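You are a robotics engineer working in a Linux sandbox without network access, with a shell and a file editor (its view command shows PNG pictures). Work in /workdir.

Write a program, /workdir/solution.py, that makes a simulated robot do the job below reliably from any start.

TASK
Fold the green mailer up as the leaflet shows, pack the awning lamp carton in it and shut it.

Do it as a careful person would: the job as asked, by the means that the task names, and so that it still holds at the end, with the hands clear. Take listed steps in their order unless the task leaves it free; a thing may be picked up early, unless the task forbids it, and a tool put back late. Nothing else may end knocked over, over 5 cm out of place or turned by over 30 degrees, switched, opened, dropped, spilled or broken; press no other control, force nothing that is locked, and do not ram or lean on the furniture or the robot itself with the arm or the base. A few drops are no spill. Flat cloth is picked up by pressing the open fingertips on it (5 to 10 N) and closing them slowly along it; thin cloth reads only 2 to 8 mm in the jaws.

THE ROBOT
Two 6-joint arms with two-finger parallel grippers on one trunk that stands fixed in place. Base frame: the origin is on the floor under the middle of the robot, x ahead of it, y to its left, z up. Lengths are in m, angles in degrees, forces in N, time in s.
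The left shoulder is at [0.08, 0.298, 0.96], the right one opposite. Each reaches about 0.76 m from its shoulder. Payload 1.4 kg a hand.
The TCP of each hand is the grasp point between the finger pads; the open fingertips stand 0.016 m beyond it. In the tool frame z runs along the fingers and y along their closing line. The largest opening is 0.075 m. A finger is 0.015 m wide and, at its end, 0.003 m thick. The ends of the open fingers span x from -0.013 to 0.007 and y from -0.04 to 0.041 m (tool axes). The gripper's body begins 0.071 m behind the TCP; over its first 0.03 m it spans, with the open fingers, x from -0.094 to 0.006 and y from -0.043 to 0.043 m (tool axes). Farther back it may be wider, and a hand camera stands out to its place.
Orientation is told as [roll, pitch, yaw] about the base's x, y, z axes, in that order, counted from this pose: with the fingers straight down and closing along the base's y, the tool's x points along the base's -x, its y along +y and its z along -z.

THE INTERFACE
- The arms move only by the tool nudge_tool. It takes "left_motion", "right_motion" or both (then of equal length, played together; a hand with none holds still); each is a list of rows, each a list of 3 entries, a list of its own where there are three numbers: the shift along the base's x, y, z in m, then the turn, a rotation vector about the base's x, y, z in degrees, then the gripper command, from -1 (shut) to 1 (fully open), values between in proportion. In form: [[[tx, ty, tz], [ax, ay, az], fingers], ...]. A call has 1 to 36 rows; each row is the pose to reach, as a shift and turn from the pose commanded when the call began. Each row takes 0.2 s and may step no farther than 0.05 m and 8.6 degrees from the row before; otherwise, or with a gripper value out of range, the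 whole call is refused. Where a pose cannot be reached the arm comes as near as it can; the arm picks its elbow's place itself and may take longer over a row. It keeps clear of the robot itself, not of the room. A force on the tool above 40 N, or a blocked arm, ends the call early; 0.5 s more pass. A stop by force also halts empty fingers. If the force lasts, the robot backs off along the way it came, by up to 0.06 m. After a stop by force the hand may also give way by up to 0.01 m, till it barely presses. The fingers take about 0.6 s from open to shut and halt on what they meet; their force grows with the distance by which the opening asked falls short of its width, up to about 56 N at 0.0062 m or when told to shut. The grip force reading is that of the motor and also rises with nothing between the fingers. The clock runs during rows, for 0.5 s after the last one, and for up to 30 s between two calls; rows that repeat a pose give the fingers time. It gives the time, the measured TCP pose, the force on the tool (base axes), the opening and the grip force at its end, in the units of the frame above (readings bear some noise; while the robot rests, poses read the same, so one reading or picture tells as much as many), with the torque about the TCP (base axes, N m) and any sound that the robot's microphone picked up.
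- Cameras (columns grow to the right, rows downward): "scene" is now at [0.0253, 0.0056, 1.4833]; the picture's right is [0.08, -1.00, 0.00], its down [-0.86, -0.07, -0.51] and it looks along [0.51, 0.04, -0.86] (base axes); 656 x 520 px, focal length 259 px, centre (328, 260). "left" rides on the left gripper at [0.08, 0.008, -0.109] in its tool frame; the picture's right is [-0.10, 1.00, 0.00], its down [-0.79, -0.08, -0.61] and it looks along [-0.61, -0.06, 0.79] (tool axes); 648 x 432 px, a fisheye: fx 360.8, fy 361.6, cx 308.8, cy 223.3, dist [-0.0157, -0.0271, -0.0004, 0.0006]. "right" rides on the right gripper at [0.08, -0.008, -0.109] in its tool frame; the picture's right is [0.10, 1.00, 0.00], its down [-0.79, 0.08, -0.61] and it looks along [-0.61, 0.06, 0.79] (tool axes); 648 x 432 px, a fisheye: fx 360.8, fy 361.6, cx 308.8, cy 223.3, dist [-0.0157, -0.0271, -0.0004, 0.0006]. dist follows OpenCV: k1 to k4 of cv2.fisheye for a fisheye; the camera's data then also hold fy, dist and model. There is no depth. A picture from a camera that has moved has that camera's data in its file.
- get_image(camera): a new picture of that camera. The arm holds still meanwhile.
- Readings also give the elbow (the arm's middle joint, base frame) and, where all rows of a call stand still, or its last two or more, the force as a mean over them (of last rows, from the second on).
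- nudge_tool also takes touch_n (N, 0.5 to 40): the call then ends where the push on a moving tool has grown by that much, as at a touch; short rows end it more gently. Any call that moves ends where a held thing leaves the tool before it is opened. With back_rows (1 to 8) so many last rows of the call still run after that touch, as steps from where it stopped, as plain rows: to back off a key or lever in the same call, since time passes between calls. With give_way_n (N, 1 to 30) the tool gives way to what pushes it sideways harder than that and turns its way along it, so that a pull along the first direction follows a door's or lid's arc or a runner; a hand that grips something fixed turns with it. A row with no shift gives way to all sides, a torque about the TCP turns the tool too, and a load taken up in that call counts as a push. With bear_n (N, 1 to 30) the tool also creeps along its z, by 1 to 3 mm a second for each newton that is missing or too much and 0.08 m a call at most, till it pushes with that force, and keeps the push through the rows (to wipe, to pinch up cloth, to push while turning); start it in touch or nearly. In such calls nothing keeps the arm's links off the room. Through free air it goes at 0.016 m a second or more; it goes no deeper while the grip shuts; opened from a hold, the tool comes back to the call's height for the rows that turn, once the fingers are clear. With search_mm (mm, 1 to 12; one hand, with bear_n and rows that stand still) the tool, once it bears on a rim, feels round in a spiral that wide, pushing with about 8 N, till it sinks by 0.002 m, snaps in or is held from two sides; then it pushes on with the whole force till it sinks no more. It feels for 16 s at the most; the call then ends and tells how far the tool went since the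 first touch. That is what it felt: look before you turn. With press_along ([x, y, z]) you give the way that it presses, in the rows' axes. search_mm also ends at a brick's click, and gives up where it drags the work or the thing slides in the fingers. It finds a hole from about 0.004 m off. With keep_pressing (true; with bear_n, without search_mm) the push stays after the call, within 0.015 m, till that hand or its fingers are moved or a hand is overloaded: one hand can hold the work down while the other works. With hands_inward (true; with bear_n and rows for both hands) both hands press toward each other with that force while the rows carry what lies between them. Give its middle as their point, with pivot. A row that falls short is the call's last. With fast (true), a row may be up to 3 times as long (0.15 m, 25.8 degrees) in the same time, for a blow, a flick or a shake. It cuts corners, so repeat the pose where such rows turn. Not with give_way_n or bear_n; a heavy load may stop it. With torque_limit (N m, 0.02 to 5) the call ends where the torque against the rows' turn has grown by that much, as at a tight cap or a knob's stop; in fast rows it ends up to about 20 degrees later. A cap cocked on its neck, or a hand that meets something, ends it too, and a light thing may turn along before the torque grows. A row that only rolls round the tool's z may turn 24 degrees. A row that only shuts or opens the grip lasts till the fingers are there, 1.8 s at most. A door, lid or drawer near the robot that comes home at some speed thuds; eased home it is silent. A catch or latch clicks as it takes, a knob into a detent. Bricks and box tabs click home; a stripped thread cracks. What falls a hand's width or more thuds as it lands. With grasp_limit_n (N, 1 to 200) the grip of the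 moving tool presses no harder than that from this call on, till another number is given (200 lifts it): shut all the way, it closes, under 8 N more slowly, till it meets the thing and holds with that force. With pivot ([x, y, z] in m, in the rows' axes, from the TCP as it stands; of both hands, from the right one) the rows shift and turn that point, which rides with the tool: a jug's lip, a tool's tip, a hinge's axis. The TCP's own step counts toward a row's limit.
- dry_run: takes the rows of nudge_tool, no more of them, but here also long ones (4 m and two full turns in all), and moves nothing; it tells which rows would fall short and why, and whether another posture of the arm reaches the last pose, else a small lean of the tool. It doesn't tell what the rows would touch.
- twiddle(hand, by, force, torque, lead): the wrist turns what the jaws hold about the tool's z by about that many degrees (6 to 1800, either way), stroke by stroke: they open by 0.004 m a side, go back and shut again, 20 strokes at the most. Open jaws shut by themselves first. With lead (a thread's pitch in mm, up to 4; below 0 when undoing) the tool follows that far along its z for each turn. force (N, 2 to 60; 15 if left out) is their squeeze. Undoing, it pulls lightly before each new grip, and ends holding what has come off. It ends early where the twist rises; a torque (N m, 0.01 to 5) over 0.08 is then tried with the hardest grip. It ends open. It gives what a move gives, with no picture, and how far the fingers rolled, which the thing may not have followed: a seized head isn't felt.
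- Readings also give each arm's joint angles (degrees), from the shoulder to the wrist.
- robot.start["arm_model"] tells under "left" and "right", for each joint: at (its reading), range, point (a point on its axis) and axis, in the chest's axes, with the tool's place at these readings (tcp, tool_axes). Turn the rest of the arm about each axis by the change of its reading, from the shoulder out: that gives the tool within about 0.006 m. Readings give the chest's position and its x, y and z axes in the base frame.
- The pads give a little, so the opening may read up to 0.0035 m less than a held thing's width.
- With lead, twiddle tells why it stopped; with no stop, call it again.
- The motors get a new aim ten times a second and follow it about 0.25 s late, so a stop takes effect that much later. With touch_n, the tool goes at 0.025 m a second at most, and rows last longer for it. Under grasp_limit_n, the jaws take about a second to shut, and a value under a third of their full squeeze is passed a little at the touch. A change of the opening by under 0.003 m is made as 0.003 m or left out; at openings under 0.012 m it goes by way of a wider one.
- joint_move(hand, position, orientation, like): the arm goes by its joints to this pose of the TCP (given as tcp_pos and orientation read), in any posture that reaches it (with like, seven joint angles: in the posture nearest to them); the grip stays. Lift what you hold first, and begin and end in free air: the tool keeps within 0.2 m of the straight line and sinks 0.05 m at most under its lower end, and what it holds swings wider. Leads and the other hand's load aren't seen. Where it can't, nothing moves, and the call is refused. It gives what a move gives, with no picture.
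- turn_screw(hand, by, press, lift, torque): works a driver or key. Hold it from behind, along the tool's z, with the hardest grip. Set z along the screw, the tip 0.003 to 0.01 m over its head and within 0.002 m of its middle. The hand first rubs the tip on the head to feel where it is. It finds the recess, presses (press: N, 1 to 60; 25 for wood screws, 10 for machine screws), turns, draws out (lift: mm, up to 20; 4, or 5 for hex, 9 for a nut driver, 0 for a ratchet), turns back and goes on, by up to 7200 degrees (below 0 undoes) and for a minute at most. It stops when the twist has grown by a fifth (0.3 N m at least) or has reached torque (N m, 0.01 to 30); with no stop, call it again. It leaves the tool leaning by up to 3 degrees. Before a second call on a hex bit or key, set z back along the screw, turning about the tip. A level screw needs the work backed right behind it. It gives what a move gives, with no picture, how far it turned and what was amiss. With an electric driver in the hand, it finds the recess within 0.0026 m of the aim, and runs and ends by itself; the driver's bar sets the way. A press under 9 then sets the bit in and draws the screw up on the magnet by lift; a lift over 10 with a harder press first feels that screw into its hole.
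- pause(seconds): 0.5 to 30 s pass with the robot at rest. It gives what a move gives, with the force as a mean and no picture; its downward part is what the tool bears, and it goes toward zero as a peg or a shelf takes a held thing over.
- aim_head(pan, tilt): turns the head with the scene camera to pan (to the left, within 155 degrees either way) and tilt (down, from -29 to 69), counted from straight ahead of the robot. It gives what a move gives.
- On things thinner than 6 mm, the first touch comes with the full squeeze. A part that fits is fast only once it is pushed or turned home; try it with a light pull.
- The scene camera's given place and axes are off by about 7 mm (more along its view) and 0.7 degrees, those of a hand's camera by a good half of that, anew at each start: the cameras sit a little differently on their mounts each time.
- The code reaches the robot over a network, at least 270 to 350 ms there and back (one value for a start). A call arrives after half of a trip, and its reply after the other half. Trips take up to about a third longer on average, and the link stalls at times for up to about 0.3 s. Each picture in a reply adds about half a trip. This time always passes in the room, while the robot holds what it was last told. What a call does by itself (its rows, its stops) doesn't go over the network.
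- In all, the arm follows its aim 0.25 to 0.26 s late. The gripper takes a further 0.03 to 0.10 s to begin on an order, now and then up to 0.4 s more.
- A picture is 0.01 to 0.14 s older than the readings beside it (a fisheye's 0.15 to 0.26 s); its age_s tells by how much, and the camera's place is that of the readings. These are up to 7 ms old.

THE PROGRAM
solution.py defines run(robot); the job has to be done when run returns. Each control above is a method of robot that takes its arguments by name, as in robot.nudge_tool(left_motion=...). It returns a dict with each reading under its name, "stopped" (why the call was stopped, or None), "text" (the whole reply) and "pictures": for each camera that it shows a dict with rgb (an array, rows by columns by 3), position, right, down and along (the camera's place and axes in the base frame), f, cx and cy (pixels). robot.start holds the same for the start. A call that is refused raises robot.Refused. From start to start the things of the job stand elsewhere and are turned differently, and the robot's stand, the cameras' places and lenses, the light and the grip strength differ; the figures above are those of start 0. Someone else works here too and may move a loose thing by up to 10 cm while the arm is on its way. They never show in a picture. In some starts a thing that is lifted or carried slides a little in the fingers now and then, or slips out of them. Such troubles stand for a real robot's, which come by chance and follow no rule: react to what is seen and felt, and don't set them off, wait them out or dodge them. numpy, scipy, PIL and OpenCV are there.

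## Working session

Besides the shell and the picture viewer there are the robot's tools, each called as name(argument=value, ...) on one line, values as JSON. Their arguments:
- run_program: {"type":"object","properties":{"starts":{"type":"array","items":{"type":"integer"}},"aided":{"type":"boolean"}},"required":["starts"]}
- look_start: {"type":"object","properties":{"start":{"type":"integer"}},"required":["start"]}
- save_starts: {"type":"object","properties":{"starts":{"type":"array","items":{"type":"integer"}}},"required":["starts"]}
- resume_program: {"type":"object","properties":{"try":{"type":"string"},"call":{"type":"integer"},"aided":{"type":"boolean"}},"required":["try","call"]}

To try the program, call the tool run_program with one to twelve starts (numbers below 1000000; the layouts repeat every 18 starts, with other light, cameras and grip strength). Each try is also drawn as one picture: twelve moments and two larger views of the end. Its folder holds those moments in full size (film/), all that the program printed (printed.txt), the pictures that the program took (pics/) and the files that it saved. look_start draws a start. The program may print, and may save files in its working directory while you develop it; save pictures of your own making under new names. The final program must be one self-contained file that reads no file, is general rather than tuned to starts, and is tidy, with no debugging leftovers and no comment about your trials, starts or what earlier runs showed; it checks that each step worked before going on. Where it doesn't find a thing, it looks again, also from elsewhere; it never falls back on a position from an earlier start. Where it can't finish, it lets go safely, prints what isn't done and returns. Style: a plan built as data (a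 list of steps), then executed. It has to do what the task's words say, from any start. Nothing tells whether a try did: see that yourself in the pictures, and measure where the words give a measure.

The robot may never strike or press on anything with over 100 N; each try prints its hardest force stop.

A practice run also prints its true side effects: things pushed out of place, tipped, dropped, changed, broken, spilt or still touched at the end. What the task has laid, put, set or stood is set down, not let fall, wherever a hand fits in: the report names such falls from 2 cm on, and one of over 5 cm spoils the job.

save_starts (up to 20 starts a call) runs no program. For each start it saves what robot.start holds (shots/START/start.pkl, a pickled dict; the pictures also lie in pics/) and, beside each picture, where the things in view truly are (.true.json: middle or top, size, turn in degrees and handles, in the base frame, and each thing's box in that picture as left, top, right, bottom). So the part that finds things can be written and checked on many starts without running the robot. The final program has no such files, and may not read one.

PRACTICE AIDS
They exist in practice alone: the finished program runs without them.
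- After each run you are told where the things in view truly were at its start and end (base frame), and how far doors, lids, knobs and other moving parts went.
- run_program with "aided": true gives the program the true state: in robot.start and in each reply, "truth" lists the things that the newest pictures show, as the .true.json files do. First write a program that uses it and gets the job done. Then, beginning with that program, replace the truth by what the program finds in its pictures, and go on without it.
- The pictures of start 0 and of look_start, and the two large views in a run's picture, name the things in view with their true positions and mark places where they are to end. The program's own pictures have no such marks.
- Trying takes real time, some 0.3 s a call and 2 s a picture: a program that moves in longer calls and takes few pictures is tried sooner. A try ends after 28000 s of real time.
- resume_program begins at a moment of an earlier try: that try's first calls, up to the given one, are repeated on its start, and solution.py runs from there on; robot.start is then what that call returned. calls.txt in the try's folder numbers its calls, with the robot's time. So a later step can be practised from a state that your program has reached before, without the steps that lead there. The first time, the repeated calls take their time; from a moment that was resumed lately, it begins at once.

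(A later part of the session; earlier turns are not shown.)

```bash
cd /workdir; cat src/folds.py
```

```text
# How stiff the creases are, in N m for each radian.
CREASE_STIFFNESS = {"front": 0.3, "back": 0.34, "lid": 0.28, "flap": 0.26, "ear": 0.058, "outer": 0.133, "wing": 0.12}


def rest_after(angle):
    """Where a crease springs back to."""
    return 0.59 * max(0, angle - 15)


def spring(name, angle, start):
    """The moment with which a crease resists when it is folded on from where it rested."""
    sense = np.sign(angle - start)
    bent = sense * angle - max(sense * start, 0.59 * (sense * angle - 15))
    return sense * CREASE_STIFFNESS[name.split()[-1]] * np.radians(bent + min(5, bent))


# Points on the shut fingers, from their tip. The profile gives z, the x of their back, and their half thickness.
FINGER_PROFILE = np.array([(-0.07, -0.094, 0.027), (-0.055, -0.075, 0.025), (-0.033, -0.045, 0.016), (-0.0111, -0.026, 0.0073),
                           (0.016, -0.0076, 0.0025)])
SHUT_FINGERS = np.array([(x, side * np.interp(z, *FINGER_PROFILE[:, [0, 2]].T), z - TIP) for z in np.linspace(-0.07, 0.016, 44)
                         for x in np.linspace(np.interp(z, *FINGER_PROFILE[:, :2].T), 0.006, 9) for side in (-1, 1)]
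                        + [(x, y, z - TIP) for x in np.linspace(-0.094, 0.006, 6) for y in (-0.043, 0.043) for z in (-0.071, -0.08, -0.09)])


def behind(names, angles, point, R, sense=1):
    """Where the tip of shut fingers is when they touch panels from outside, as near to a point of the first as can be."""
    placed = fold(angles)
    tip, normal = apply(placed[names[0]], point), sense * placed[names[0]][:3, 2]
    sunk = 0.0
    for name in names:
        points = apply(inverse(placed[name]), tip + SHUT_FINGERS @ R.T)
        sunk = max([sunk, *CARD / 2 + sense * (points[MAILER.beside(name, points) < 0, 2] - CARD / 2)])
    return tip - sunk * normal, normal


def fold_along(job, arm, at, stages, fine, waits, most=2.8):
    """Follows a course in stages and waits at its end; `at` gives a loaded way and the direction in which it advances.
    Where the hand trails, the card is stiffer than thought, and it pushes harder; where the card yields, it pushes less."""
    gain = 1.0

    def scaled(x):
        w, onward = at(x)
        return w.but(push=w.push + (gain - 1) * (w.push @ onward) * onward)

    def adapted(x):
        """How far the hand is short of a point of the course, and the gain that makes up for it."""
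        goal, onward = at(x)
        short, force = (goal.T - job.measured(arm))[:3, 3] @ onward, goal.push @ onward
        J = onward @ job.box[:3, :3].T @ jacobian(arm.side, arm.joints + arm.offset)[:3]
        trace('stage', round(x), 'short', round(short * 1e3), 'gain', round(gain, 2))
        return short, np.clip(gain + np.clip(short / (J / JOINT_STIFFNESS @ J), -2, 2) * force / (force ** 2 + 6), 0.7, most)

    for a, b in zip(stages, stages[1:]):
        ways = list(map(scaled, steps(a, b, fine)))
        for _ in range(3):
            if not job.tries(arm, *ways, step=0.015):
                return
            short, gain = adapted(b)
            if short < 0.008 or gain >= most:
                break
            ways = [job.now(arm).toward(scaled(b), 0.5), scaled(b)]
    for wait in waits:
        job.pause(wait)
        short, gain = adapted(stages[-1])
        gain -= 0.05 * (short < 0.002)
        job.go(arm, scaled(stages[-1]))


class Sweep:
    """The course of shut fingers that fold a panel from behind. They touch at `near`, or toward `far` while the table
    is in the way, and turn from the first of two postures to the last. At first they may `wedge` in with some more force,
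    so that the panel's edge does not slip on them."""

    def __init__(self, job, names, near, far, start, to, postures, wedge=0):
        self.angle, self.names, self.near, self.far = dict(job.angle), names, vec(*near, 0), vec(*far, 0)
        self.start, self.to, self.postures, self.wedge = start, to, [pose(R) for R in postures], wedge
        M = self.placed(start)[names[0]]
        outward = M[:3, :3] @ unit(self.far - self.near)
        self.flat = M[2, 2] > 0.8
        self.aside = unit(outward * (1, 1, 0)) if self.flat else unit(0.6 * outward - M[:3, 2] * (1, 1, 0))

    def angles(self, angle):
        return {**self.angle, self.names[0]: angle}

    def placed(self, angle):
        return fold(self.angles(angle))

    def end(self, angle):
        return apply(self.placed(angle)[self.names[-1]], self.far)

    def at(self, angle, loaded=True):
        R = blend(self.postures[0], self.postures[-1], max(0, angle - self.start) / (self.to - self.start))[:3, :3]
        lowest = 0.005 + self.flat * (angle < 90) * 0.85 * (self.end(min(angle, 60)) - self.end(self.start))[2]
        for t in np.linspace(0, 1, 25):
            tip, normal = behind(self.names, self.angles(angle), self.near + t * (self.far - self.near), R)
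            if tip[2] >= lowest:
                break
        on_edge = np.clip(normal @ R[:, 2] / -0.3, 0, 1)
        toward = unit(normal - 0.65 * on_edge * (normal @ R[:, 2]) * R[:, 2])
        pivot, axis = crease(self.names[0], self.angle)
        lever = max(np.cross(tip + on_edge * (self.end(angle) - tip) - pivot, toward) @ axis, 0.03)
        moment = spring(self.names[0], angle, self.angle[self.names[0]])
        wedging = np.interp(angle - self.start, (15, 45), (self.wedge, 0)) * self.aside
        return way(np.maximum(tip, (-1, -1, 0.004)), R, 0, push=loaded * (toward * moment / lever - wedging))

    def samples(self):
        return [(self.at(a), self.angles(a)) for a in np.linspace(self.to, self.start, 5)]

    def waiting(self, height=0.05):
        return self.at(self.start, False).but(shift=0.018 * self.aside + height * UP)

    def approach(self):
        under = self.at(self.start, False)
        if self.flat:
            return slip_under(under, self.aside)
        return [under.but(shift=a * self.aside + h * UP, pace=pace) for a, h, pace in ((0.018, 0.015, STEADY), (0.013, 0.003, GENTLE), (0, 0, 0.006))]

    def follow(self, job, arm, approach, waits=()):
        job.bend({self.names[0]: max(self.start, rest_after(self.to) * (1 + sum(waits) / 270))}, 7)
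        job.go(arm, *approach, *map(self.at, steps(self.start, self.start + 20, 7)), step=0.015)
        trace('started')
        stages = [self.start + 20, *np.arange(self.to, min(self.start + 40, self.to - 1), -35)[::-1]]
        fold_along(job, arm, lambda a: (self.at(a), unit(self.at(a).push)), stages, 7, waits)
        rest = rest_after(self.to) - 10
        free = self.at(rest, False)
        job.go(arm, *[self.at(a, False) for a in steps(self.to, rest, 25)], along(free, -0.03).but(shift=0.01 * UP),
               along(free, -0.04).but(shift=0.06 * UP), step=0.02)


def sweep(job, arm, names, near, far, options, to, wedge=0):
    """Shut fingers get behind a panel and fold it; an option is one posture, or a first and a last."""

    def course(option):
        spots, panels = [vec(*spot) * (MIRROR[arm.side], 1) for spot in (near, far)], [f"{arm.side} {name}" for name in names]
        return Sweep(job, panels, *spots, job.angle[panels[0]], to, np.reshape(option, (-1, 3, 3)), wedge + job.attempt)

    def ways_of(c):
        return [*c.samples(), (c.waiting(0), {}), (c.waiting(), {})]

    option = first_with_room(job, arm, options, lambda o: ways_of(course(o)))
    arrive(job, arm, course(option).waiting(), course(option).names[0])
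    seen = course(option)
    expect(seen.end(seen.start)[2] > 0.006, f"the {seen.names[-1]} lies flat")
    seen.follow(job, arm, seen.approach())


def slanted(R, slants):
    return [R @ ry(-np.radians(a)) for a in slants]


def fold_back_ear(job, arm):
    sweep(job, arm, ["back ear"], (0.147, 0.093), (0.1665, 0.093), slanted(leaning(arm.out, 40, -AWAY), range(0, 41, 4)), 170)


def fold_front_ear(job, arm):
    out = arm.out
    options = [(leaning(k * out - AWAY, lean, camera), leaning(out, lean, camera))
               for lean in (20, 30) for k in (2.5, 1.2) for camera in (out - 0.5 * AWAY, out, out - AWAY)]
    sweep(job, arm, ["front ear"], (0.15, -0.095), (0.166, -0.095), options, 168)


def fold_outer_wall(job, arm):
    postures = slanted(leaning(arm.out, 45, -AWAY), range(8, 41, 4))
    sweep(job, arm, ["outer", "top", "inner"], (0.158, -0.005), (0.238, -0.005), postures, 92, 1)


def rock(job, arm, degrees=14):
    """Presses the raised lid down a little, so that the blank rocks on its back crease and the front comes off the table.
    Where the lid's end has come to rest on something, that takes a firmer push. Gives the ways back."""

    def at(option, sunk):
        spot, R = option
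        return way(behind(["lid"], {**job.angle, "back": job.angle["back"] - sunk}, vec(*spot, CARD), R, -1)[0], R, 0)

    options = [((u * MIRROR[arm.side], v), leaning(toward, lean, toward)) for v in (0.17, 0.15) for u in (0.05, 0.03)
               for lean in (25, 35, 45) for toward in (unit(arm.out - AWAY), unit(0.5 * arm.out - AWAY))]
    option = first_with_room(job, arm, options, lambda o: [
        (at(o, sunk), {"back": job.angle["back"] - max(0, sunk)}) for sunk in (-25, 0, degrees)])
    arrive(job, arm, at(option, -25))
    job.go(arm, *[at(option, sunk) for sunk in steps(-25, degrees, 4)], step=0.008)
    short = (job.measured(arm) - at(option, degrees).T)[2, 3]
    if short > 0.007:
        job.go(arm, at(option, degrees).but(shift=-min(short - 0.004, 0.009) * UP), step=GENTLE)
    trace('rocked', round(short * 1e3))
    return [at(option, sunk) for sunk in steps(degrees, -20, 4)]


def raise_front(job, arm, to=148):
    """While the other hand rocks the blank backward, the fingers get under the front wall; then the other hand
    presses the floor down, and they fold the wall over."""
    helper, s, flat = job.other(arm), MIRROR[arm.side], job.angle["front"] < 12
    start = 33 if flat else job.angle["front"]

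    def course_of(u, lean, first, last):
        postures = [leaning(-AWAY, a, arm.out) @ ry(-np.radians(slant)) for a, slant in ((lean, first), (30, last))]
        return Sweep(job, ["front"], (s * u, -0.119), (s * u, -0.1285), start, to, postures, 3)

    def entry(c):
        R = c.postures[0][:3, :3]
        tips = [behind(c.names, c.angles(20), c.far + d * AWAY, R)[0] for d in np.arange(0, 0.06, 0.001)]
        return way(min(tips, key=lambda tip: abs((tip + SHUT_FINGERS @ R.T)[:, 2].min() - 0.001)) + 0.009 * AWAY, R, 0)

    def rooms_of(option):
        c, press = option
        yield from (room(job, helper, press, c.placed(a), partner=c.at(to)) for a in (to, 110, 90, 75, 60))
        yield from (room(job, arm, w, fold(angles), partner=press) for w, angles in c.samples())
        yield from (room(job, arm, entry(c).but(shift=-0.024 * AWAY + h * UP), partner=press) for h in (0.01, 0.05))

    course, press = best_of([(course_of(u, lean, *slants), holding(job, helper, vec(s * (u - 0.008), 0.026, 0), posture, 21, -0.15 * AWAY))
                             for lean in (29, 22, 15) for u in (0.03, 0.0) for slants in ((20, 42), (28, 50), (15, 35))
                             for posture in ((80, 30, 60), (90, 35, 90), (70, 35, 70), (90, 44, 90), (80, 25, 40))], rooms_of, 0.015)
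    if flat:
        under = entry(course)
        arrive(job, arm, under.but(shift=-0.02 * AWAY + 0.07 * UP))
        job.go(arm, under.but(shift=-0.027 * AWAY + 0.045 * UP))
        back_up = rock(job, helper)
        job.go(arm, under.but(shift=-0.024 * AWAY + 0.012 * UP), under.but(shift=0.006 * UP, pace=0.008), under.but(shift=-0.001 * UP, pace=GENTLE),
               *[under.but(shift=-0.001 * UP, push=t * (2.5 * AWAY - 4 * UP)) for t in (0.3, 0.7, 1)], step=0.015)
        trace('under')
        job.go(helper, *back_up, step=0.008)
        job.put(MAILER_AT, job.box @ pose(p=((job.measured(arm) - under.T)[1, 3] + 0.009) * AWAY), 0.005)
        travel(job, helper, slack(press).but(shift=0.07 * UP))
    else:
        arrive(job, arm, course.waiting())
        arrive(job, helper, slack(press).but(shift=0.07 * UP))
    bear_down(job, helper, press, 0.008)
    wedged = job.now(arm).but(push=5.5 * AWAY - UP)
    approach = [job.now(arm).toward(wedged, 0.5), *[wedged.toward(course.at(start), t) for t in (0, 0.3, 0.6, 1)]] if flat else course.approach()
    job.bend({side + " front ear": -14 for side in SIDES}, 14)
    course.follow(job, arm, approach, (2, 3, 5, 8, 11))
    let_go(job, helper)


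def turn_back(job, arm, options, height, press, need):
    """Pinches a back ear at some height and turns the back wall up by it, pressing the ear down on the floor with some force.
    An option is the wall's and the ear's last angle, and the fingers' slant from the ear's length toward the wall's top.
    Gives the ways by which the wall is let back to an angle."""
    name, start = arm.side + " back ear", job.angle

    def angles(t, option):
        return {**start, "back": (1 - t) * start["back"] + t * option[0], name: start[name] + min(1, 2 * t) * (option[1] - start[name])}

    def at(t, option, loaded=True):
        now, slant = angles(t, option), np.radians(option[2])
        M = fold(now)[name]
        R = M[:3, :3] @ aim(-np.cos(slant) * arm.out - np.sin(slant) * AWAY, np.sin(slant) * arm.out - np.cos(slant) * AWAY)
        w = way(apply(M, (EAR_U + 0.039) * arm.out + vec(0, HALF_V + height, CARD / 2)) + 0.008 * R[:, 2], R, 0)
        push = -loaded * min(1, 4 * t) * (0.25 + 0.75 * t ** 6) * min(press, 0.055 / give(job, arm, w, UP)) * UP
        moment = loaded * spring("back", now["back"], start["back"]) * (1 - (press > 0) * t ** 6)
        return w.but(push=push, twist=moment * RIGHT + np.cross(-0.05 * arm.out, push))

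    option = first_with_room(job, arm, options, lambda o: [
        (along(at(0, o), -0.06).but(opening=0.04), {}), (at(0, o).but(opening=0.04), {}), (at(1, o), angles(1, o))], need)
    pinch(job, arm, lambda: at(0, option, False), "back", name)
    start = dict(job.angle)
    job.bend({"back": option[0], name: option[1]}, 2)
    path = [at(t, option) for t in steps(0, 1, 0.03)]
    job.go(arm, *path, path[-1], step=0.015)
    trace('stands', np.round(option))
    return lambda angle: [at(t, option, False) for t in steps(1, max(0, (angle - start["back"]) / (option[0] - start["back"])), 0.15)]


def raise_back(job, arm, wait):
    """Folds the back wall up as far as the hand can take it from where it rests."""
    name = arm.side + " back ear"
    wall, ear = job.angle["back"], job.angle[name]
    options = [(to, bent, slant) for to in (91, 84, 77, 70, 60, 50) for bent in (90, 72) for slant in range(56, -9, -8) if to > wall + 5]
    ways_back = turn_back(job, arm, options, 0.03, 0, 0.007)
    if wait:
        job.pause(wait)
    rest = rest_after(job.angle["back"]) * (1 + wait / 240)
    job.bend({"back": max(wall, rest - 3), name: ear}, 7)
    job.go(arm, *ways_back(rest), step=0.015)
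    unpinch(job, arm)


def stand_back(job, arm):
    """Holds the back wall upright and the mailer down, with the fingers above the front ear."""
    ear = min(job.angle[arm.side + " back ear"], 88)
    turn_back(job, arm, [(90, bent, slant) for bent in (ear, 80, 72) for slant in range(48, 23, -4)], 0.041, 16, 0.008)
    arm.keep_holding()


def set_back(job, arm, to=88.3):
    """Turns the held back wall to where neither its corners nor its ears are in the way of the side walls' tops."""
    point, axis = crease("back")
    for k in range(3):
        before, held, wall = arm.measured(), job.now(arm), job.angle["back"]
        if abs(wall - to) < 1.6 + 0.5 * k:
            return
        if wall > to and k == 0:
            pressed = np.cross(apply(held.T, TIP * UP) - point, held.push) @ axis
            held = held.but(twist=held.twist + 0.5 * (spring("back", to, 40) - pressed - held.twist @ axis) * axis)
        job.go(arm, *[held.carried(about(point, axis, to - wall))] * 2)
        arm.keep_holding()
        job.bend({"back": wall + np.degrees(rotvec(arm.measured()[:3, :3] @ before[:3, :3].T)) @ job.box[:3, :3] @ axis}, 1)
        trace('back set', round(wall, 1), round(job.angle["back"], 1))
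        job.look(job.other(arm))


# The course of a roll: all three creases together, the outer wall, the hand's lean, its push inward and down,
# and how far from its crease the inner wall is touched.
ROLL = np.array([(100, 30, 55, 0.3, 0, 0.042), (140, 55, 55, 0.5, 0.2, 0.039), (158, 72, 48, 1.4, 1.6, 0.037), (178, 91, 30, 2.2, 3, 0.037),
                 (205, 91, 18, 1, 2.8, 0.04), (235, 91, 0, 0, 2.2, 0.044), (270, 91, 0, 0, 2, 0.044)])


def roll(job, arm):
    """One finger rolls the inner wall over the ears and down while the other raises the outer wall; then they squeeze the two."""
    names = outer, _, inner = [f"{arm.side} {n}" for n in ("outer", "top", "inner")]

    def course(turned):
        return [np.interp(turned, ROLL[:, 0], column) for column in ROLL.T[1:]]

    def angles(turned):
        rise, done = course(turned)[0], min(1, (turned - first.sum()) / max(20, 150 - first.sum()))
        return dict(zip(names, (1 - done) * first * turned / first.sum() + done * vec(rise, (turned - rise) / 2, (turned - rise) / 2)))

    def at(turned, slant, loaded=True):
        _, lean, inward, down, touched = course(turned)
        R, placed = leaning(arm.out, lean, -AWAY) @ ry(-np.radians(slant)), fold(angles(turned))
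        tip = behind([inner], angles(turned), (INNER_U + touched) * arm.out - 0.012 * AWAY, R)[0]
        across = R[:, 1] * np.sign(R[:, 1] @ arm.out)
        to_wall = -apply(inverse(placed[outer]), tip)[2] / min(-1e-3, placed[outer][:3, 2] @ across)
        over_table = np.clip((tip[2] - 0.014) / max(-across[2], 0.01), 0.02, OPEN)
        opening = np.interp(turned, (145, 165), (over_table, min(OPEN, to_wall)))
        return way(tip, R, opening, -arm.out, push=-loaded * (inward * arm.out + down * UP))

    def beside_it(slant):
        return at(first.sum(), slant, False).but(shift=0.02 * arm.out)

    first = vec(*(job.angle[name] for name in names))
    slant = first_with_room(job, arm, range(6, 35, 4), lambda g: [(beside_it(g), {})] + [(at(a, g), angles(a)) for a in (140, 160, 200, 235, 270)])
    arrive(job, arm, beside_it(slant).but(shift=0.02 * arm.out + 0.03 * UP), outer, inner)
    if "back" not in job.belief.fixed:
        set_back(job, job.other(arm))
    first = vec(*(job.angle[name] for name in names))
    job.bend(dict(zip(names, np.maximum(first, (50, 15, 20)))), 12)
    job.go(arm, beside_it(slant), *[at(a, slant) for a in steps(first.sum(), 180, 7)], step=0.015, grip=20)
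    trace('over')
    job.go(arm, *[at(a, slant) for a in steps(180, 237, 6)], step=0.015)
    trace('half')
    job.pause(14)
    job.go(arm, *[at(a, slant) for a in steps(237, 270, 6)], *[at(270, slant).but(opening=0)] * 3, step=0.015)
    trace('squeezed')
    job.bend(dict(zip(names, (50, 38, 68))), 10, surely=True)
    home = at(270, slant, False).but(opening=0)
    for k in range(4):
        if 0.0105 < arm.opening < 0.035:
            job.go(arm, *[home.carried(about(apply(home.T, TIP * UP), AWAY, k * a)) for a in (0, 1, 2, 0, -2, -1, 0, 0)], grip=200)
            trace('hard')
    expect(0.004 < arm.opening < 0.015, f"the {inner} wall has not gone down")


def lock_wall(job, arm, clicks):
    """Rolls a side wall, and rocks it with a light grip till so many tabs have clicked into their slots. The hand keeps hold."""
    roll(job, arm)
    here = slack(job.now(arm))
    tip = apply(here.T, TIP * UP)
    for k in range(6):
        if job.clicks >= clicks:
            break
        if k in (2, 4):
            job.go(arm, here, here, here, grip=200)
        rocked = [here.carried(about(tip, AWAY, a * (1 + k / 5))) for a in (0, 0, 0, 2, 4, 2, 0, -2, -4, -2, 0)]
        job.go(arm, *[w.but(push=-2 * UP) for w in rocked], grip=4 + k % 2 * 3)
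        trace('seat', k)
    job.go(arm, here, here, here.but(push=-2 * UP), grip=200)
    expect(job.clicks >= clicks, f"the {arm.side} tabs have not clicked")
    arm.keep_holding()
    job.fix({name: 90 for name in ("front", "back", *[f"{arm.side} {n}" for n in ("front ear", "back ear", "outer", "top", "inner")])})


def press_top(job, arm):
    """Shut fingers press a doubled wall's top down."""
    options = [way(0.1035 * arm.out + vec(0, -0.01, 0.068), leaning(-AWAY, lean, -AWAY), 0) for lean in (10, 20, 30)]
    w = first_with_room(job, arm, options, lambda w: [(w.but(shift=0.02 * UP), {})])
    arrive(job, arm, w.but(shift=0.035 * UP))
    job.tries(arm, w.but(shift=0.012 * UP), w.but(pace=GENTLE), *[w.but(push=-f * UP) for f in (2, 5, 8, 11, 14, 17, 17, 17)])
    trace('pressed')
    job.go(arm, w, w.but(shift=0.04 * UP))
```

```bash
cd /workdir; cat src/hands.py src/job.py src/table.py
```

```text
def holding(job, arm, spot, posture, force, against=(0, 0, 0)):
    """Shut fingers that press on the floor, no harder than the joints bear.
    A posture is the wrist's bearing (from the robot's side outward), its lean, and the camera's bearing."""
    toward, camera = (np.sin(a) * arm.out - np.cos(a) * AWAY for a in np.radians((posture[0], posture[2])))
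    w = way(spot + 0.004 * UP, leaning(toward, posture[1], camera), 0, push=vec(*against) - UP)
    strain = arm.strain(solve(arm.side, job.box @ w.T)[0], w.carried(job.box))
    return w.but(push=w.push * min(force, 0.15 / np.abs(strain).max()))


def bear_down(job, arm, w, pace=0.025):
    """Lands and presses; the height at which the hand has come to rest tells how far to command it."""
    job.go(arm, slack(w).but(shift=0.016 * UP, pace=pace), slack(w).but(pace=GENTLE),
           *[w.but(push=f * w.push * UP) for f in (0.05, 0.15, 0.3, 0.45, 0.6)])
    for shares in ((0.7, 0.8, 0.9), (1,)):
        w = w.but(shift=(job.measured(arm) - w.T)[:3, 3] * UP)
        job.go(arm, *[w.but(push=f * w.push) for f in shares])
    arm.keep_holding()
    trace('holds')


def hold_down(job, arm, options, later):
    """Presses the floor down in the first of some ways that keeps clear of where the panels get to later."""
    w = first_with_room(job, arm, options, lambda w: [(w, later), (w, {}), (slack(w).but(shift=0.08 * UP), {})])
    arrive(job, arm, slack(w).but(shift=0.075 * UP))
    bear_down(job, arm, w)


def hold_blank(job, arm, u, v):
    postures = [(side, lean, side) for lean in (25, 35, 45) for side in (90, 70, 50, 30)]
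    hold_down(job, arm, [holding(job, arm, u * arm.out + v * AWAY, posture, 14) for posture in postures], {})


def hold_box(job, arm, later):
    postures = [(side, lean, side + camera) for lean in (28, 22) for side in (25, 50, 70) for camera in (-30, 0, 30)]
    hold_down(job, arm, [holding(job, arm, 0.015 * arm.out + v * AWAY, p, 16) for v in (-0.018, -0.01, -0.002) for p in postures], later)


def slip_under(under, aside):
    """Ways by which shut fingers come down beside a raised edge and slide under it along the table."""
    low = under.but(shift=-0.002 * UP)
    return [under.but(shift=0.018 * aside + 0.015 * UP, pace=STEADY), low.but(shift=0.015 * aside, pace=GENTLE),
            low.but(shift=0.015 * aside, push=-1.5 * UP), low.but(push=-UP - aside, pace=0.005)]


def pinch(job, arm, grasp, *creases, low=False):
    """Takes a panel between the jaws, where `grasp` tells; one that lies low is scooped up."""
    opening = 0.056 if low else 0.036
    around = grasp().but(opening=opening)
    aside = unit(-around.T[:3, 2] * (1, 1, 0)) if low else -around.T[:3, 2]
    arrive(job, arm, around.but(shift=0.03 * aside + 0.04 * UP if low else 0.07 * aside), *creases)
    around = grasp().but(opening=opening)
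    if low:
        lowest = around.T[2, 3] + TIP * around.T[2, 2] - 0.03 * abs(around.T[2, 1]) - 0.007 * abs(around.T[2, 0])
        around = around.but(shift=(0.002 - lowest) * UP)
        job.go(arm, *slip_under(around, aside))
    else:
        job.go(arm, along(around, -0.04), around, step=0.02)
    job.go(arm, *[around.but(opening=0)] * 3, grip=200)
    trace('pinched')
    expect(0.0005 < arm.opening < 0.015, "the jaws have missed the card")


def shift_to(job, arm, goal):
    """Draws the mailer to a place by what the hand has pinched."""
    for _ in range(3):
        if close_to(job.box, goal, 0.008, 2):
            break
        got_there = job.tries(arm, job.now(arm).carried(inverse(job.box) @ goal), step=0.02)
        job.put(MAILER_AT, goal if got_there else job.box, 0.012)
        expect(got_there and arm.opening > 0.0005, "the mailer has slipped from the jaws")
        job.look(arm)
        trace('dragged')


# Where a flat panel is started: a point on its crease, the way to its end, and its length.
STARTS = {**{f"{side} inner": (s * INNER_U * RIGHT, s * RIGHT, 0.061) for side, s in MIRROR.items()},
          **{f"{side} back ear": (vec(s * EAR_U, 0.093, 0), s * RIGHT, 0.0624) for side, s in MIRROR.items()}}


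def pry(job, arm, name):
    """Starts a flat panel: one finger holds its root down, the other lifts its end by friction."""
    root, out, length = STARTS[name]
    level = 3.0

    def at(z, lean, push=(0, 0, 0), opening=OPEN, inward=0.0, option=None):
        a = np.radians(slant if option is None else option)
        inner_tip = root + (length + 0.006 - OPEN + inward) * out + (z + 0.006 * np.sin(a)) * UP
        return way(inner_tip, leaning(out, lean, -AWAY) @ ry(-a), opening, -out, push=push)

    def tilted(leans, inward):
        return [at(CARD + 0.0025 * np.sin(np.radians(max(0, -a))), a, press, length, inward).but(opening=0) for a in leans]

    tilt, slant = first_with_room(job, arm, [(tilt, slant) for tilt in (38, 33) for slant in range(0, 41, 4)], lambda o: [
        (at(z, lean, -f * UP, option=o[1]), {}) for z, lean, f in ((0.06, level, 0), (0, level, 0), (0, level, 11), (0, -o[0], 11), (0.04, -o[0], 0))])
    arrive(job, arm, at(0.05, level), name)
    job.go(arm, at(0.022, level), step=0.02)
    expect(job.look(arm), "something has been moved")
    job.bend({name: 13}, 7)
    force = min(11, *(0.054 / give(job, arm, at(0, a), UP) for a in (level, -tilt)))
    press, grip = -force * UP, round(0.42 * force, 1)
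    for _ in range(2):
        if job.tries(arm, at(0.009, level), *[at(CARD, level, t * press) for t in (0, 0.2, 0.45, 0.7, 1, 1)], step=0.0035):
            break
    trace('landed')
    if job.attempt % 2:
        caught = job.tries(arm, *tilted([*np.arange(level, -2, -0.4), -2.8, -4], 0.003), grip=grip)
    else:
        job.go(arm, *[at(CARD, a, press, length - 0.003, 0.003) for a in (1.2, 1.2, 0.6, 0.6)], grip=200)
        caught = job.tries(arm, *tilted([0, -1.5, -4], 0.005), grip=grip)
    trace('caught', round(force, 1), tilt, slant)
    if caught and arm.opening > 0.6 * length:
        job.tries(arm, *tilted(np.linspace(-4, -tilt, 11), 0.004), grip=grip)
    trace('tilted')
    here = job.now(arm).but(opening=OPEN)
    here = here.but(shift=(OPEN - arm.opening + 0.004) / 2 * np.sign(here.T[:3, 1] @ out) * here.T[:3, 1])
    job.go(arm, here.but(push=0.5 * here.push * UP), *[slack(here).but(shift=h * UP) for h in (0.005, 0.04)], at(0.07, -10), grip=200)


def drag(job, arm, name, goal):
    """Scoops a started panel up and draws the blank to a place by it."""
    root, out, length = STARTS[name]
    before = job.angle[name]

    def at(angle, slant):
        M = fold({**job.angle, name: angle})[name]
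        return way(apply(M, root + (length - 0.024) * out + CARD / 2 * UP), M[:3, :3] @ aim(-out, -AWAY) @ ry(-np.radians(slant)), 0.056)

    expect(before > 5, f"the {name} lies flat")
    angle, slant = first_with_room(job, arm, [(angle, slant) for slant in range(0, 41, 5) for angle in (45, 52, 60)], lambda o: [
        (at(*o).but(shift=d * (out + 1.3 * UP)).carried(M), {}) for d in (0, 0.03) for M in (np.eye(4), inverse(job.box) @ goal)])
    pinch(job, arm, lambda: at(angle, slant), name, low=True)
    job.bend({name: angle - 5}, 10)
    shift_to(job, arm, goal)
    job.bend({name: max(before, rest_after(angle - 3))}, 7)
    loose = slack(job.now(arm)).but(T=job.measured(arm), opening=0.05)
    job.go(arm, loose, loose.but(shift=0.025 * out + 0.015 * UP), loose.but(shift=0.03 * out + 0.04 * UP))


def pinch_front(job, arm, angle):
    """Pinches the front wall and turns it to an angle."""

    def at(option, angle, opening=0.0):
        u, slant, camera = option[0], np.radians(option[1]), option[2] * arm.out
        M = fold({"front": angle})["front"]
        R = M[:3, :3] @ aim(np.cos(slant) * AWAY - np.sin(slant) * arm.out, camera)
        return way(apply(M, u * arm.out + vec(0, 0.023 - LID_V, CARD / 2)), R, opening)

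    def rooms_of(o):
        yield from (room(job, arm, along(at(o, job.angle["front"], 0.036), d), fold(job.angle)) for d in (0, -0.07))
        yield room(job, arm, at(o, angle).but(push=-5 * UP))

    option = best_of([(u, slant, camera) for slant in (32, 24, 40, 16) for u in (0.05, 0.035) for camera in (-1, 1)], rooms_of)
    pinch(job, arm, lambda: at(option, job.angle["front"]), "front")
    return at(option, angle)


def hold_front(job, arm):
    """Holds the front wall a little short of upright, and presses it on the table."""
    held = pinch_front(job, arm, 80)
    job.go(arm, *[held.but(push=-f * UP) for f in (0, 2, 4, 5)])
    arm.keep_holding()
    job.bend({"front": 81}, 1)
    trace('holds')


def release_front(job, arm):
    job.bend({"front": 83}, 4)
    unpinch(job, arm)


def set_front(job, arm, to=88.5):
    """Turns the held front wall all but upright, so that its ears lie low, and lets it go."""
    before, turned = apply(job.measured(arm), TIP * UP), 0
    for _ in range(3):
        held, across = job.now(arm), job.measured(arm)[:3, 1]
        short = np.clip(to - np.degrees(np.arctan2(across[1], across[2])) % 180, -20, 20)
        if abs(short) > 1:
            job.go(arm, *[held.carried(about(*crease("front"), a)) for a in steps(0, short, 4)], step=0.01)
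            turned += short
            trace('upright', round(short, 1), round((apply(job.measured(arm), TIP * UP) - before)[1] * 1e3, 1))
    followed = np.degrees((apply(job.measured(arm), TIP * UP) - before)[1] / before[2])
    expect(followed > turned - 4.5, "the front wall is blocked")
    job.bend({"front": to}, 1)
    unpinch(job, arm)


def take_wall(job, arm):
    """Pinches a doubled side wall."""
    R = leaning(arm.out, 0, -AWAY) @ ry(-np.radians(20))
    pinch(job, arm, lambda: way(0.104 * arm.out + vec(0, -0.012, 0.03), R, 0))


def move_box(job, arm, goal, press):
    """Draws the finished box to a place by the wall that the hand has, or else by its front wall, and holds it down there."""
    if not gripping(arm):
        job.go(arm, pinch_front(job, arm, 90))
    arm.holding = None
    job.go(arm, job.now(arm).but(push=-2 * UP))
    shift_to(job, arm, goal)
    job.go(arm, *[job.now(arm).but(push=-f * UP) for f in steps(2, press, 2)])
    arm.keep_holding()


def fetch_box(job, arm, goal):
    """Brings back a box that has been pushed away."""
    move_box(job, arm, goal, 3)
    unpinch(job, arm)
    stand_by(job, arm)


def gripping(arm):
    return arm.asked == 0 and arm.opening > 0.0005


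class Failed(Exception):
    """A step has not done what it should."""


def expect(holds, otherwise):
    if not holds:
        raise Failed(otherwise)


class Job(Rig):
    """The robot with what it believes: the poses of the mailer (`box`) and the carton, and the creases' angles.
    Ways are given in the mailer's frame."""

    def __init__(self, robot):
        super().__init__(robot)
        self.mounts = {side: fit_mount(View(robot.start["pictures"][side]), side, arm.opening) for side, arm in self.arms.items()}
        self.belief, self.angle, self.table, self.places, self.attempt = Belief(), {}, None, [], 0
        self.lid_home = False
        self.put(MAILER_AT, place_at(0.35, 0, -90))

    def recall(self):
        self.box, self.carton = self.belief.mailer(), self.belief.carton()
        self.angle.update(self.belief.angles())
        for arm in self.arms.values():
            arm.offset = self.belief.offset(arm.side)

    def put(self, at, T, spread=0.01):
        self.belief.put(at, T, spread)
        self.recall()

    def bend(self, angles, spread, surely=False):
        for name, angle in angles.items():
            self.belief.bend(name, angle, spread, surely)
        self.recall()

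    def fix(self, angles):
        for name, angle in angles.items():
            self.belief.fix(name, angle)
        self.recall()

    def view(self, side=None):
        """A new picture from a hand, or from the head."""
        picture = self.note(self.robot.get_image(camera=side or "scene"))["pictures"][side or "scene"]
        if side:
            self.belief.repose(side, self.arms[side].joints)
        view = View(picture, side, self.arms[side].joints, self.mounts[side]) if side else View(picture)
        self.belief.set_camera(view)
        return view

    def look(self, *arms):
        """Brings the belief up to date with the head's camera and some hands'; tells whether the things near them are where they were."""
        views = [self.view(), *(self.view(arm.side) for arm in arms)]
        canvases, held = list(map(Canvas, views)), any(arm.holding for arm in self.arms.values())
        mailer = [] if held else self.find_again(views[0], MAILER, fold(self.angle), self.box, 30e-4)
        carton = [T for view in views if self.belief.carton_on_table for T in self.find_carton(view)]
        for T in carton[-1:]:
            self.put(CARTON_AT, T)
        self.belief.loosen()
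        guesses = [self.belief]
        for T in mailer:
            guesses.append(copy.deepcopy(self.belief))
            guesses[-1].put(MAILER_AT, T)
        self.belief = max(guesses, key=lambda belief: belief.fit(canvases))
        self.recall()
        return self.belief is guesses[0] and not any(gap(T, arm.measured())[0] < 0.25 for T in carton for arm in arms)

    def find_carton(self, view):
        """Where else the carton may be: anywhere if the table is seen bare at its place, else only near that."""
        place = shadow(view.T[:3, 3], CARTON, carried(self.carton, CARTON_FACES))
        gone = np.sum(place * table_map(view, view.colours.wood)) > 0.55 * place.sum()
        if view.side and not (gone and gap(view.T, self.carton)[0] < 0.26):
            return []
        return self.find_again(view, CARTON, CARTON_FACES, self.carton, 6e-4, grown(place, 2 if gone else 0.13))

    def find_again(self, view, shape, faces, T, least, within=1):
        """Where else a thing may be, if more than some area of its colour shows where it is not believed to be."""
        evidence = self.table.evidence(view, shape) * within
        showing = ndimage.binary_opening(evidence > 0.7, np.ones((2, 2)))

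        def stray(T):
            return np.sum(showing * (1 - grown(shadow(view.T[:3, 3], shape, carried(T, faces)), 0.012))) * CELL ** 2

        found = search(view, evidence, shape, faces, T, 90)[0] if stray(T) > least else T
        return [found] if stray(found) < stray(T) - 0.7 * least and not close_to(found, T, 0.018, 8) else []

    def now(self, arm):
        return arm.wanted().carried(inverse(self.box))

    def measured(self, arm):
        return inverse(self.box) @ arm.measured()

    def tries(self, arm, *ways, step=FAST, grip=None):
        """Takes a hand through some ways; tells whether it got through."""
        return self.move({arm: [w.but(pace=min(w.pace, step)).carried(self.box) for w in ways]}, grip)

    def go(self, arm, *ways, **how):
        expect(self.tries(arm, *ways, **how), f"the {arm.side} hand was stopped")


def depth_in(mask):
    return cv2.distanceTransform(np.uint8(mask > 0.5), cv2.DIST_L2, 3) * CELL


class Table:
    """A map of the table from a picture in which the known things are `covered`: its top, the leaflet that
    stands on it, and what else lies there."""

    def __init__(self, view, covered):
        wood, light = table_map(view, view.colours.wood), view.colours.light
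        covered = grown(table_map(view, covered), 0.01)
        patches = ndimage.label(ndimage.binary_opening(wood > 0.5, iterations=3))[0]
        sizes = np.bincount(patches.ravel(), patches.ravel() > 0, 1)
        top = fill(MAP_SIZE, [cv2.convexHull(np.argwhere((sizes >= 0.25 * sizes.max())[patches])[:, ::-1])[:, 0]])
        self.leaflet = search(view, top * (1 - 2 * np.maximum(wood, covered)), LEAFLET, LEAFLET_FACES, place_at(0.65, 0, -90), 66)[0]
        behind = grown(shadow(view.T[:3, 3], LEAFLET, carried(self.leaflet, LEAFLET_FACES)), 0.01)
        self.inside, self.open = depth_in(top), grown(top, 0.025) * (1 - behind)
        darker = table_map(view, (cv2.medianBlur(np.uint8(light), 11) - light) / (light + 10)) > 0.13
        marks = ndimage.label(grown(darker & (self.inside > 0.035) & (covered + grown(behind, 0.02) == 0), 0.011))[0]
        lengths = vec(0, *(np.hypot(*marks[patch].shape) * CELL for patch in ndimage.find_objects(marks)))
        self.bare = depth_in(lengths[marks] < 0.08) + 0.008

    def evidence(self, view, shape):
        """The map of a picture's evidence for a shape, without the leaflet's drawings and the room around."""
        return table_map(view, view.colours.evidence[shape]) * self.open

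    def from_edge(self, points):
        return sample(self.inside, cells(points)).min()

    def from_others(self, points):
        return sample(self.bare, cells(points)).min()

    def from_leaflet(self, points):
        return box_clearance(self.leaflet @ LEAFLET_FACES["board"] @ pose(p=-0.02 * UP), (0.42, 0.3, 0.04), points)
```

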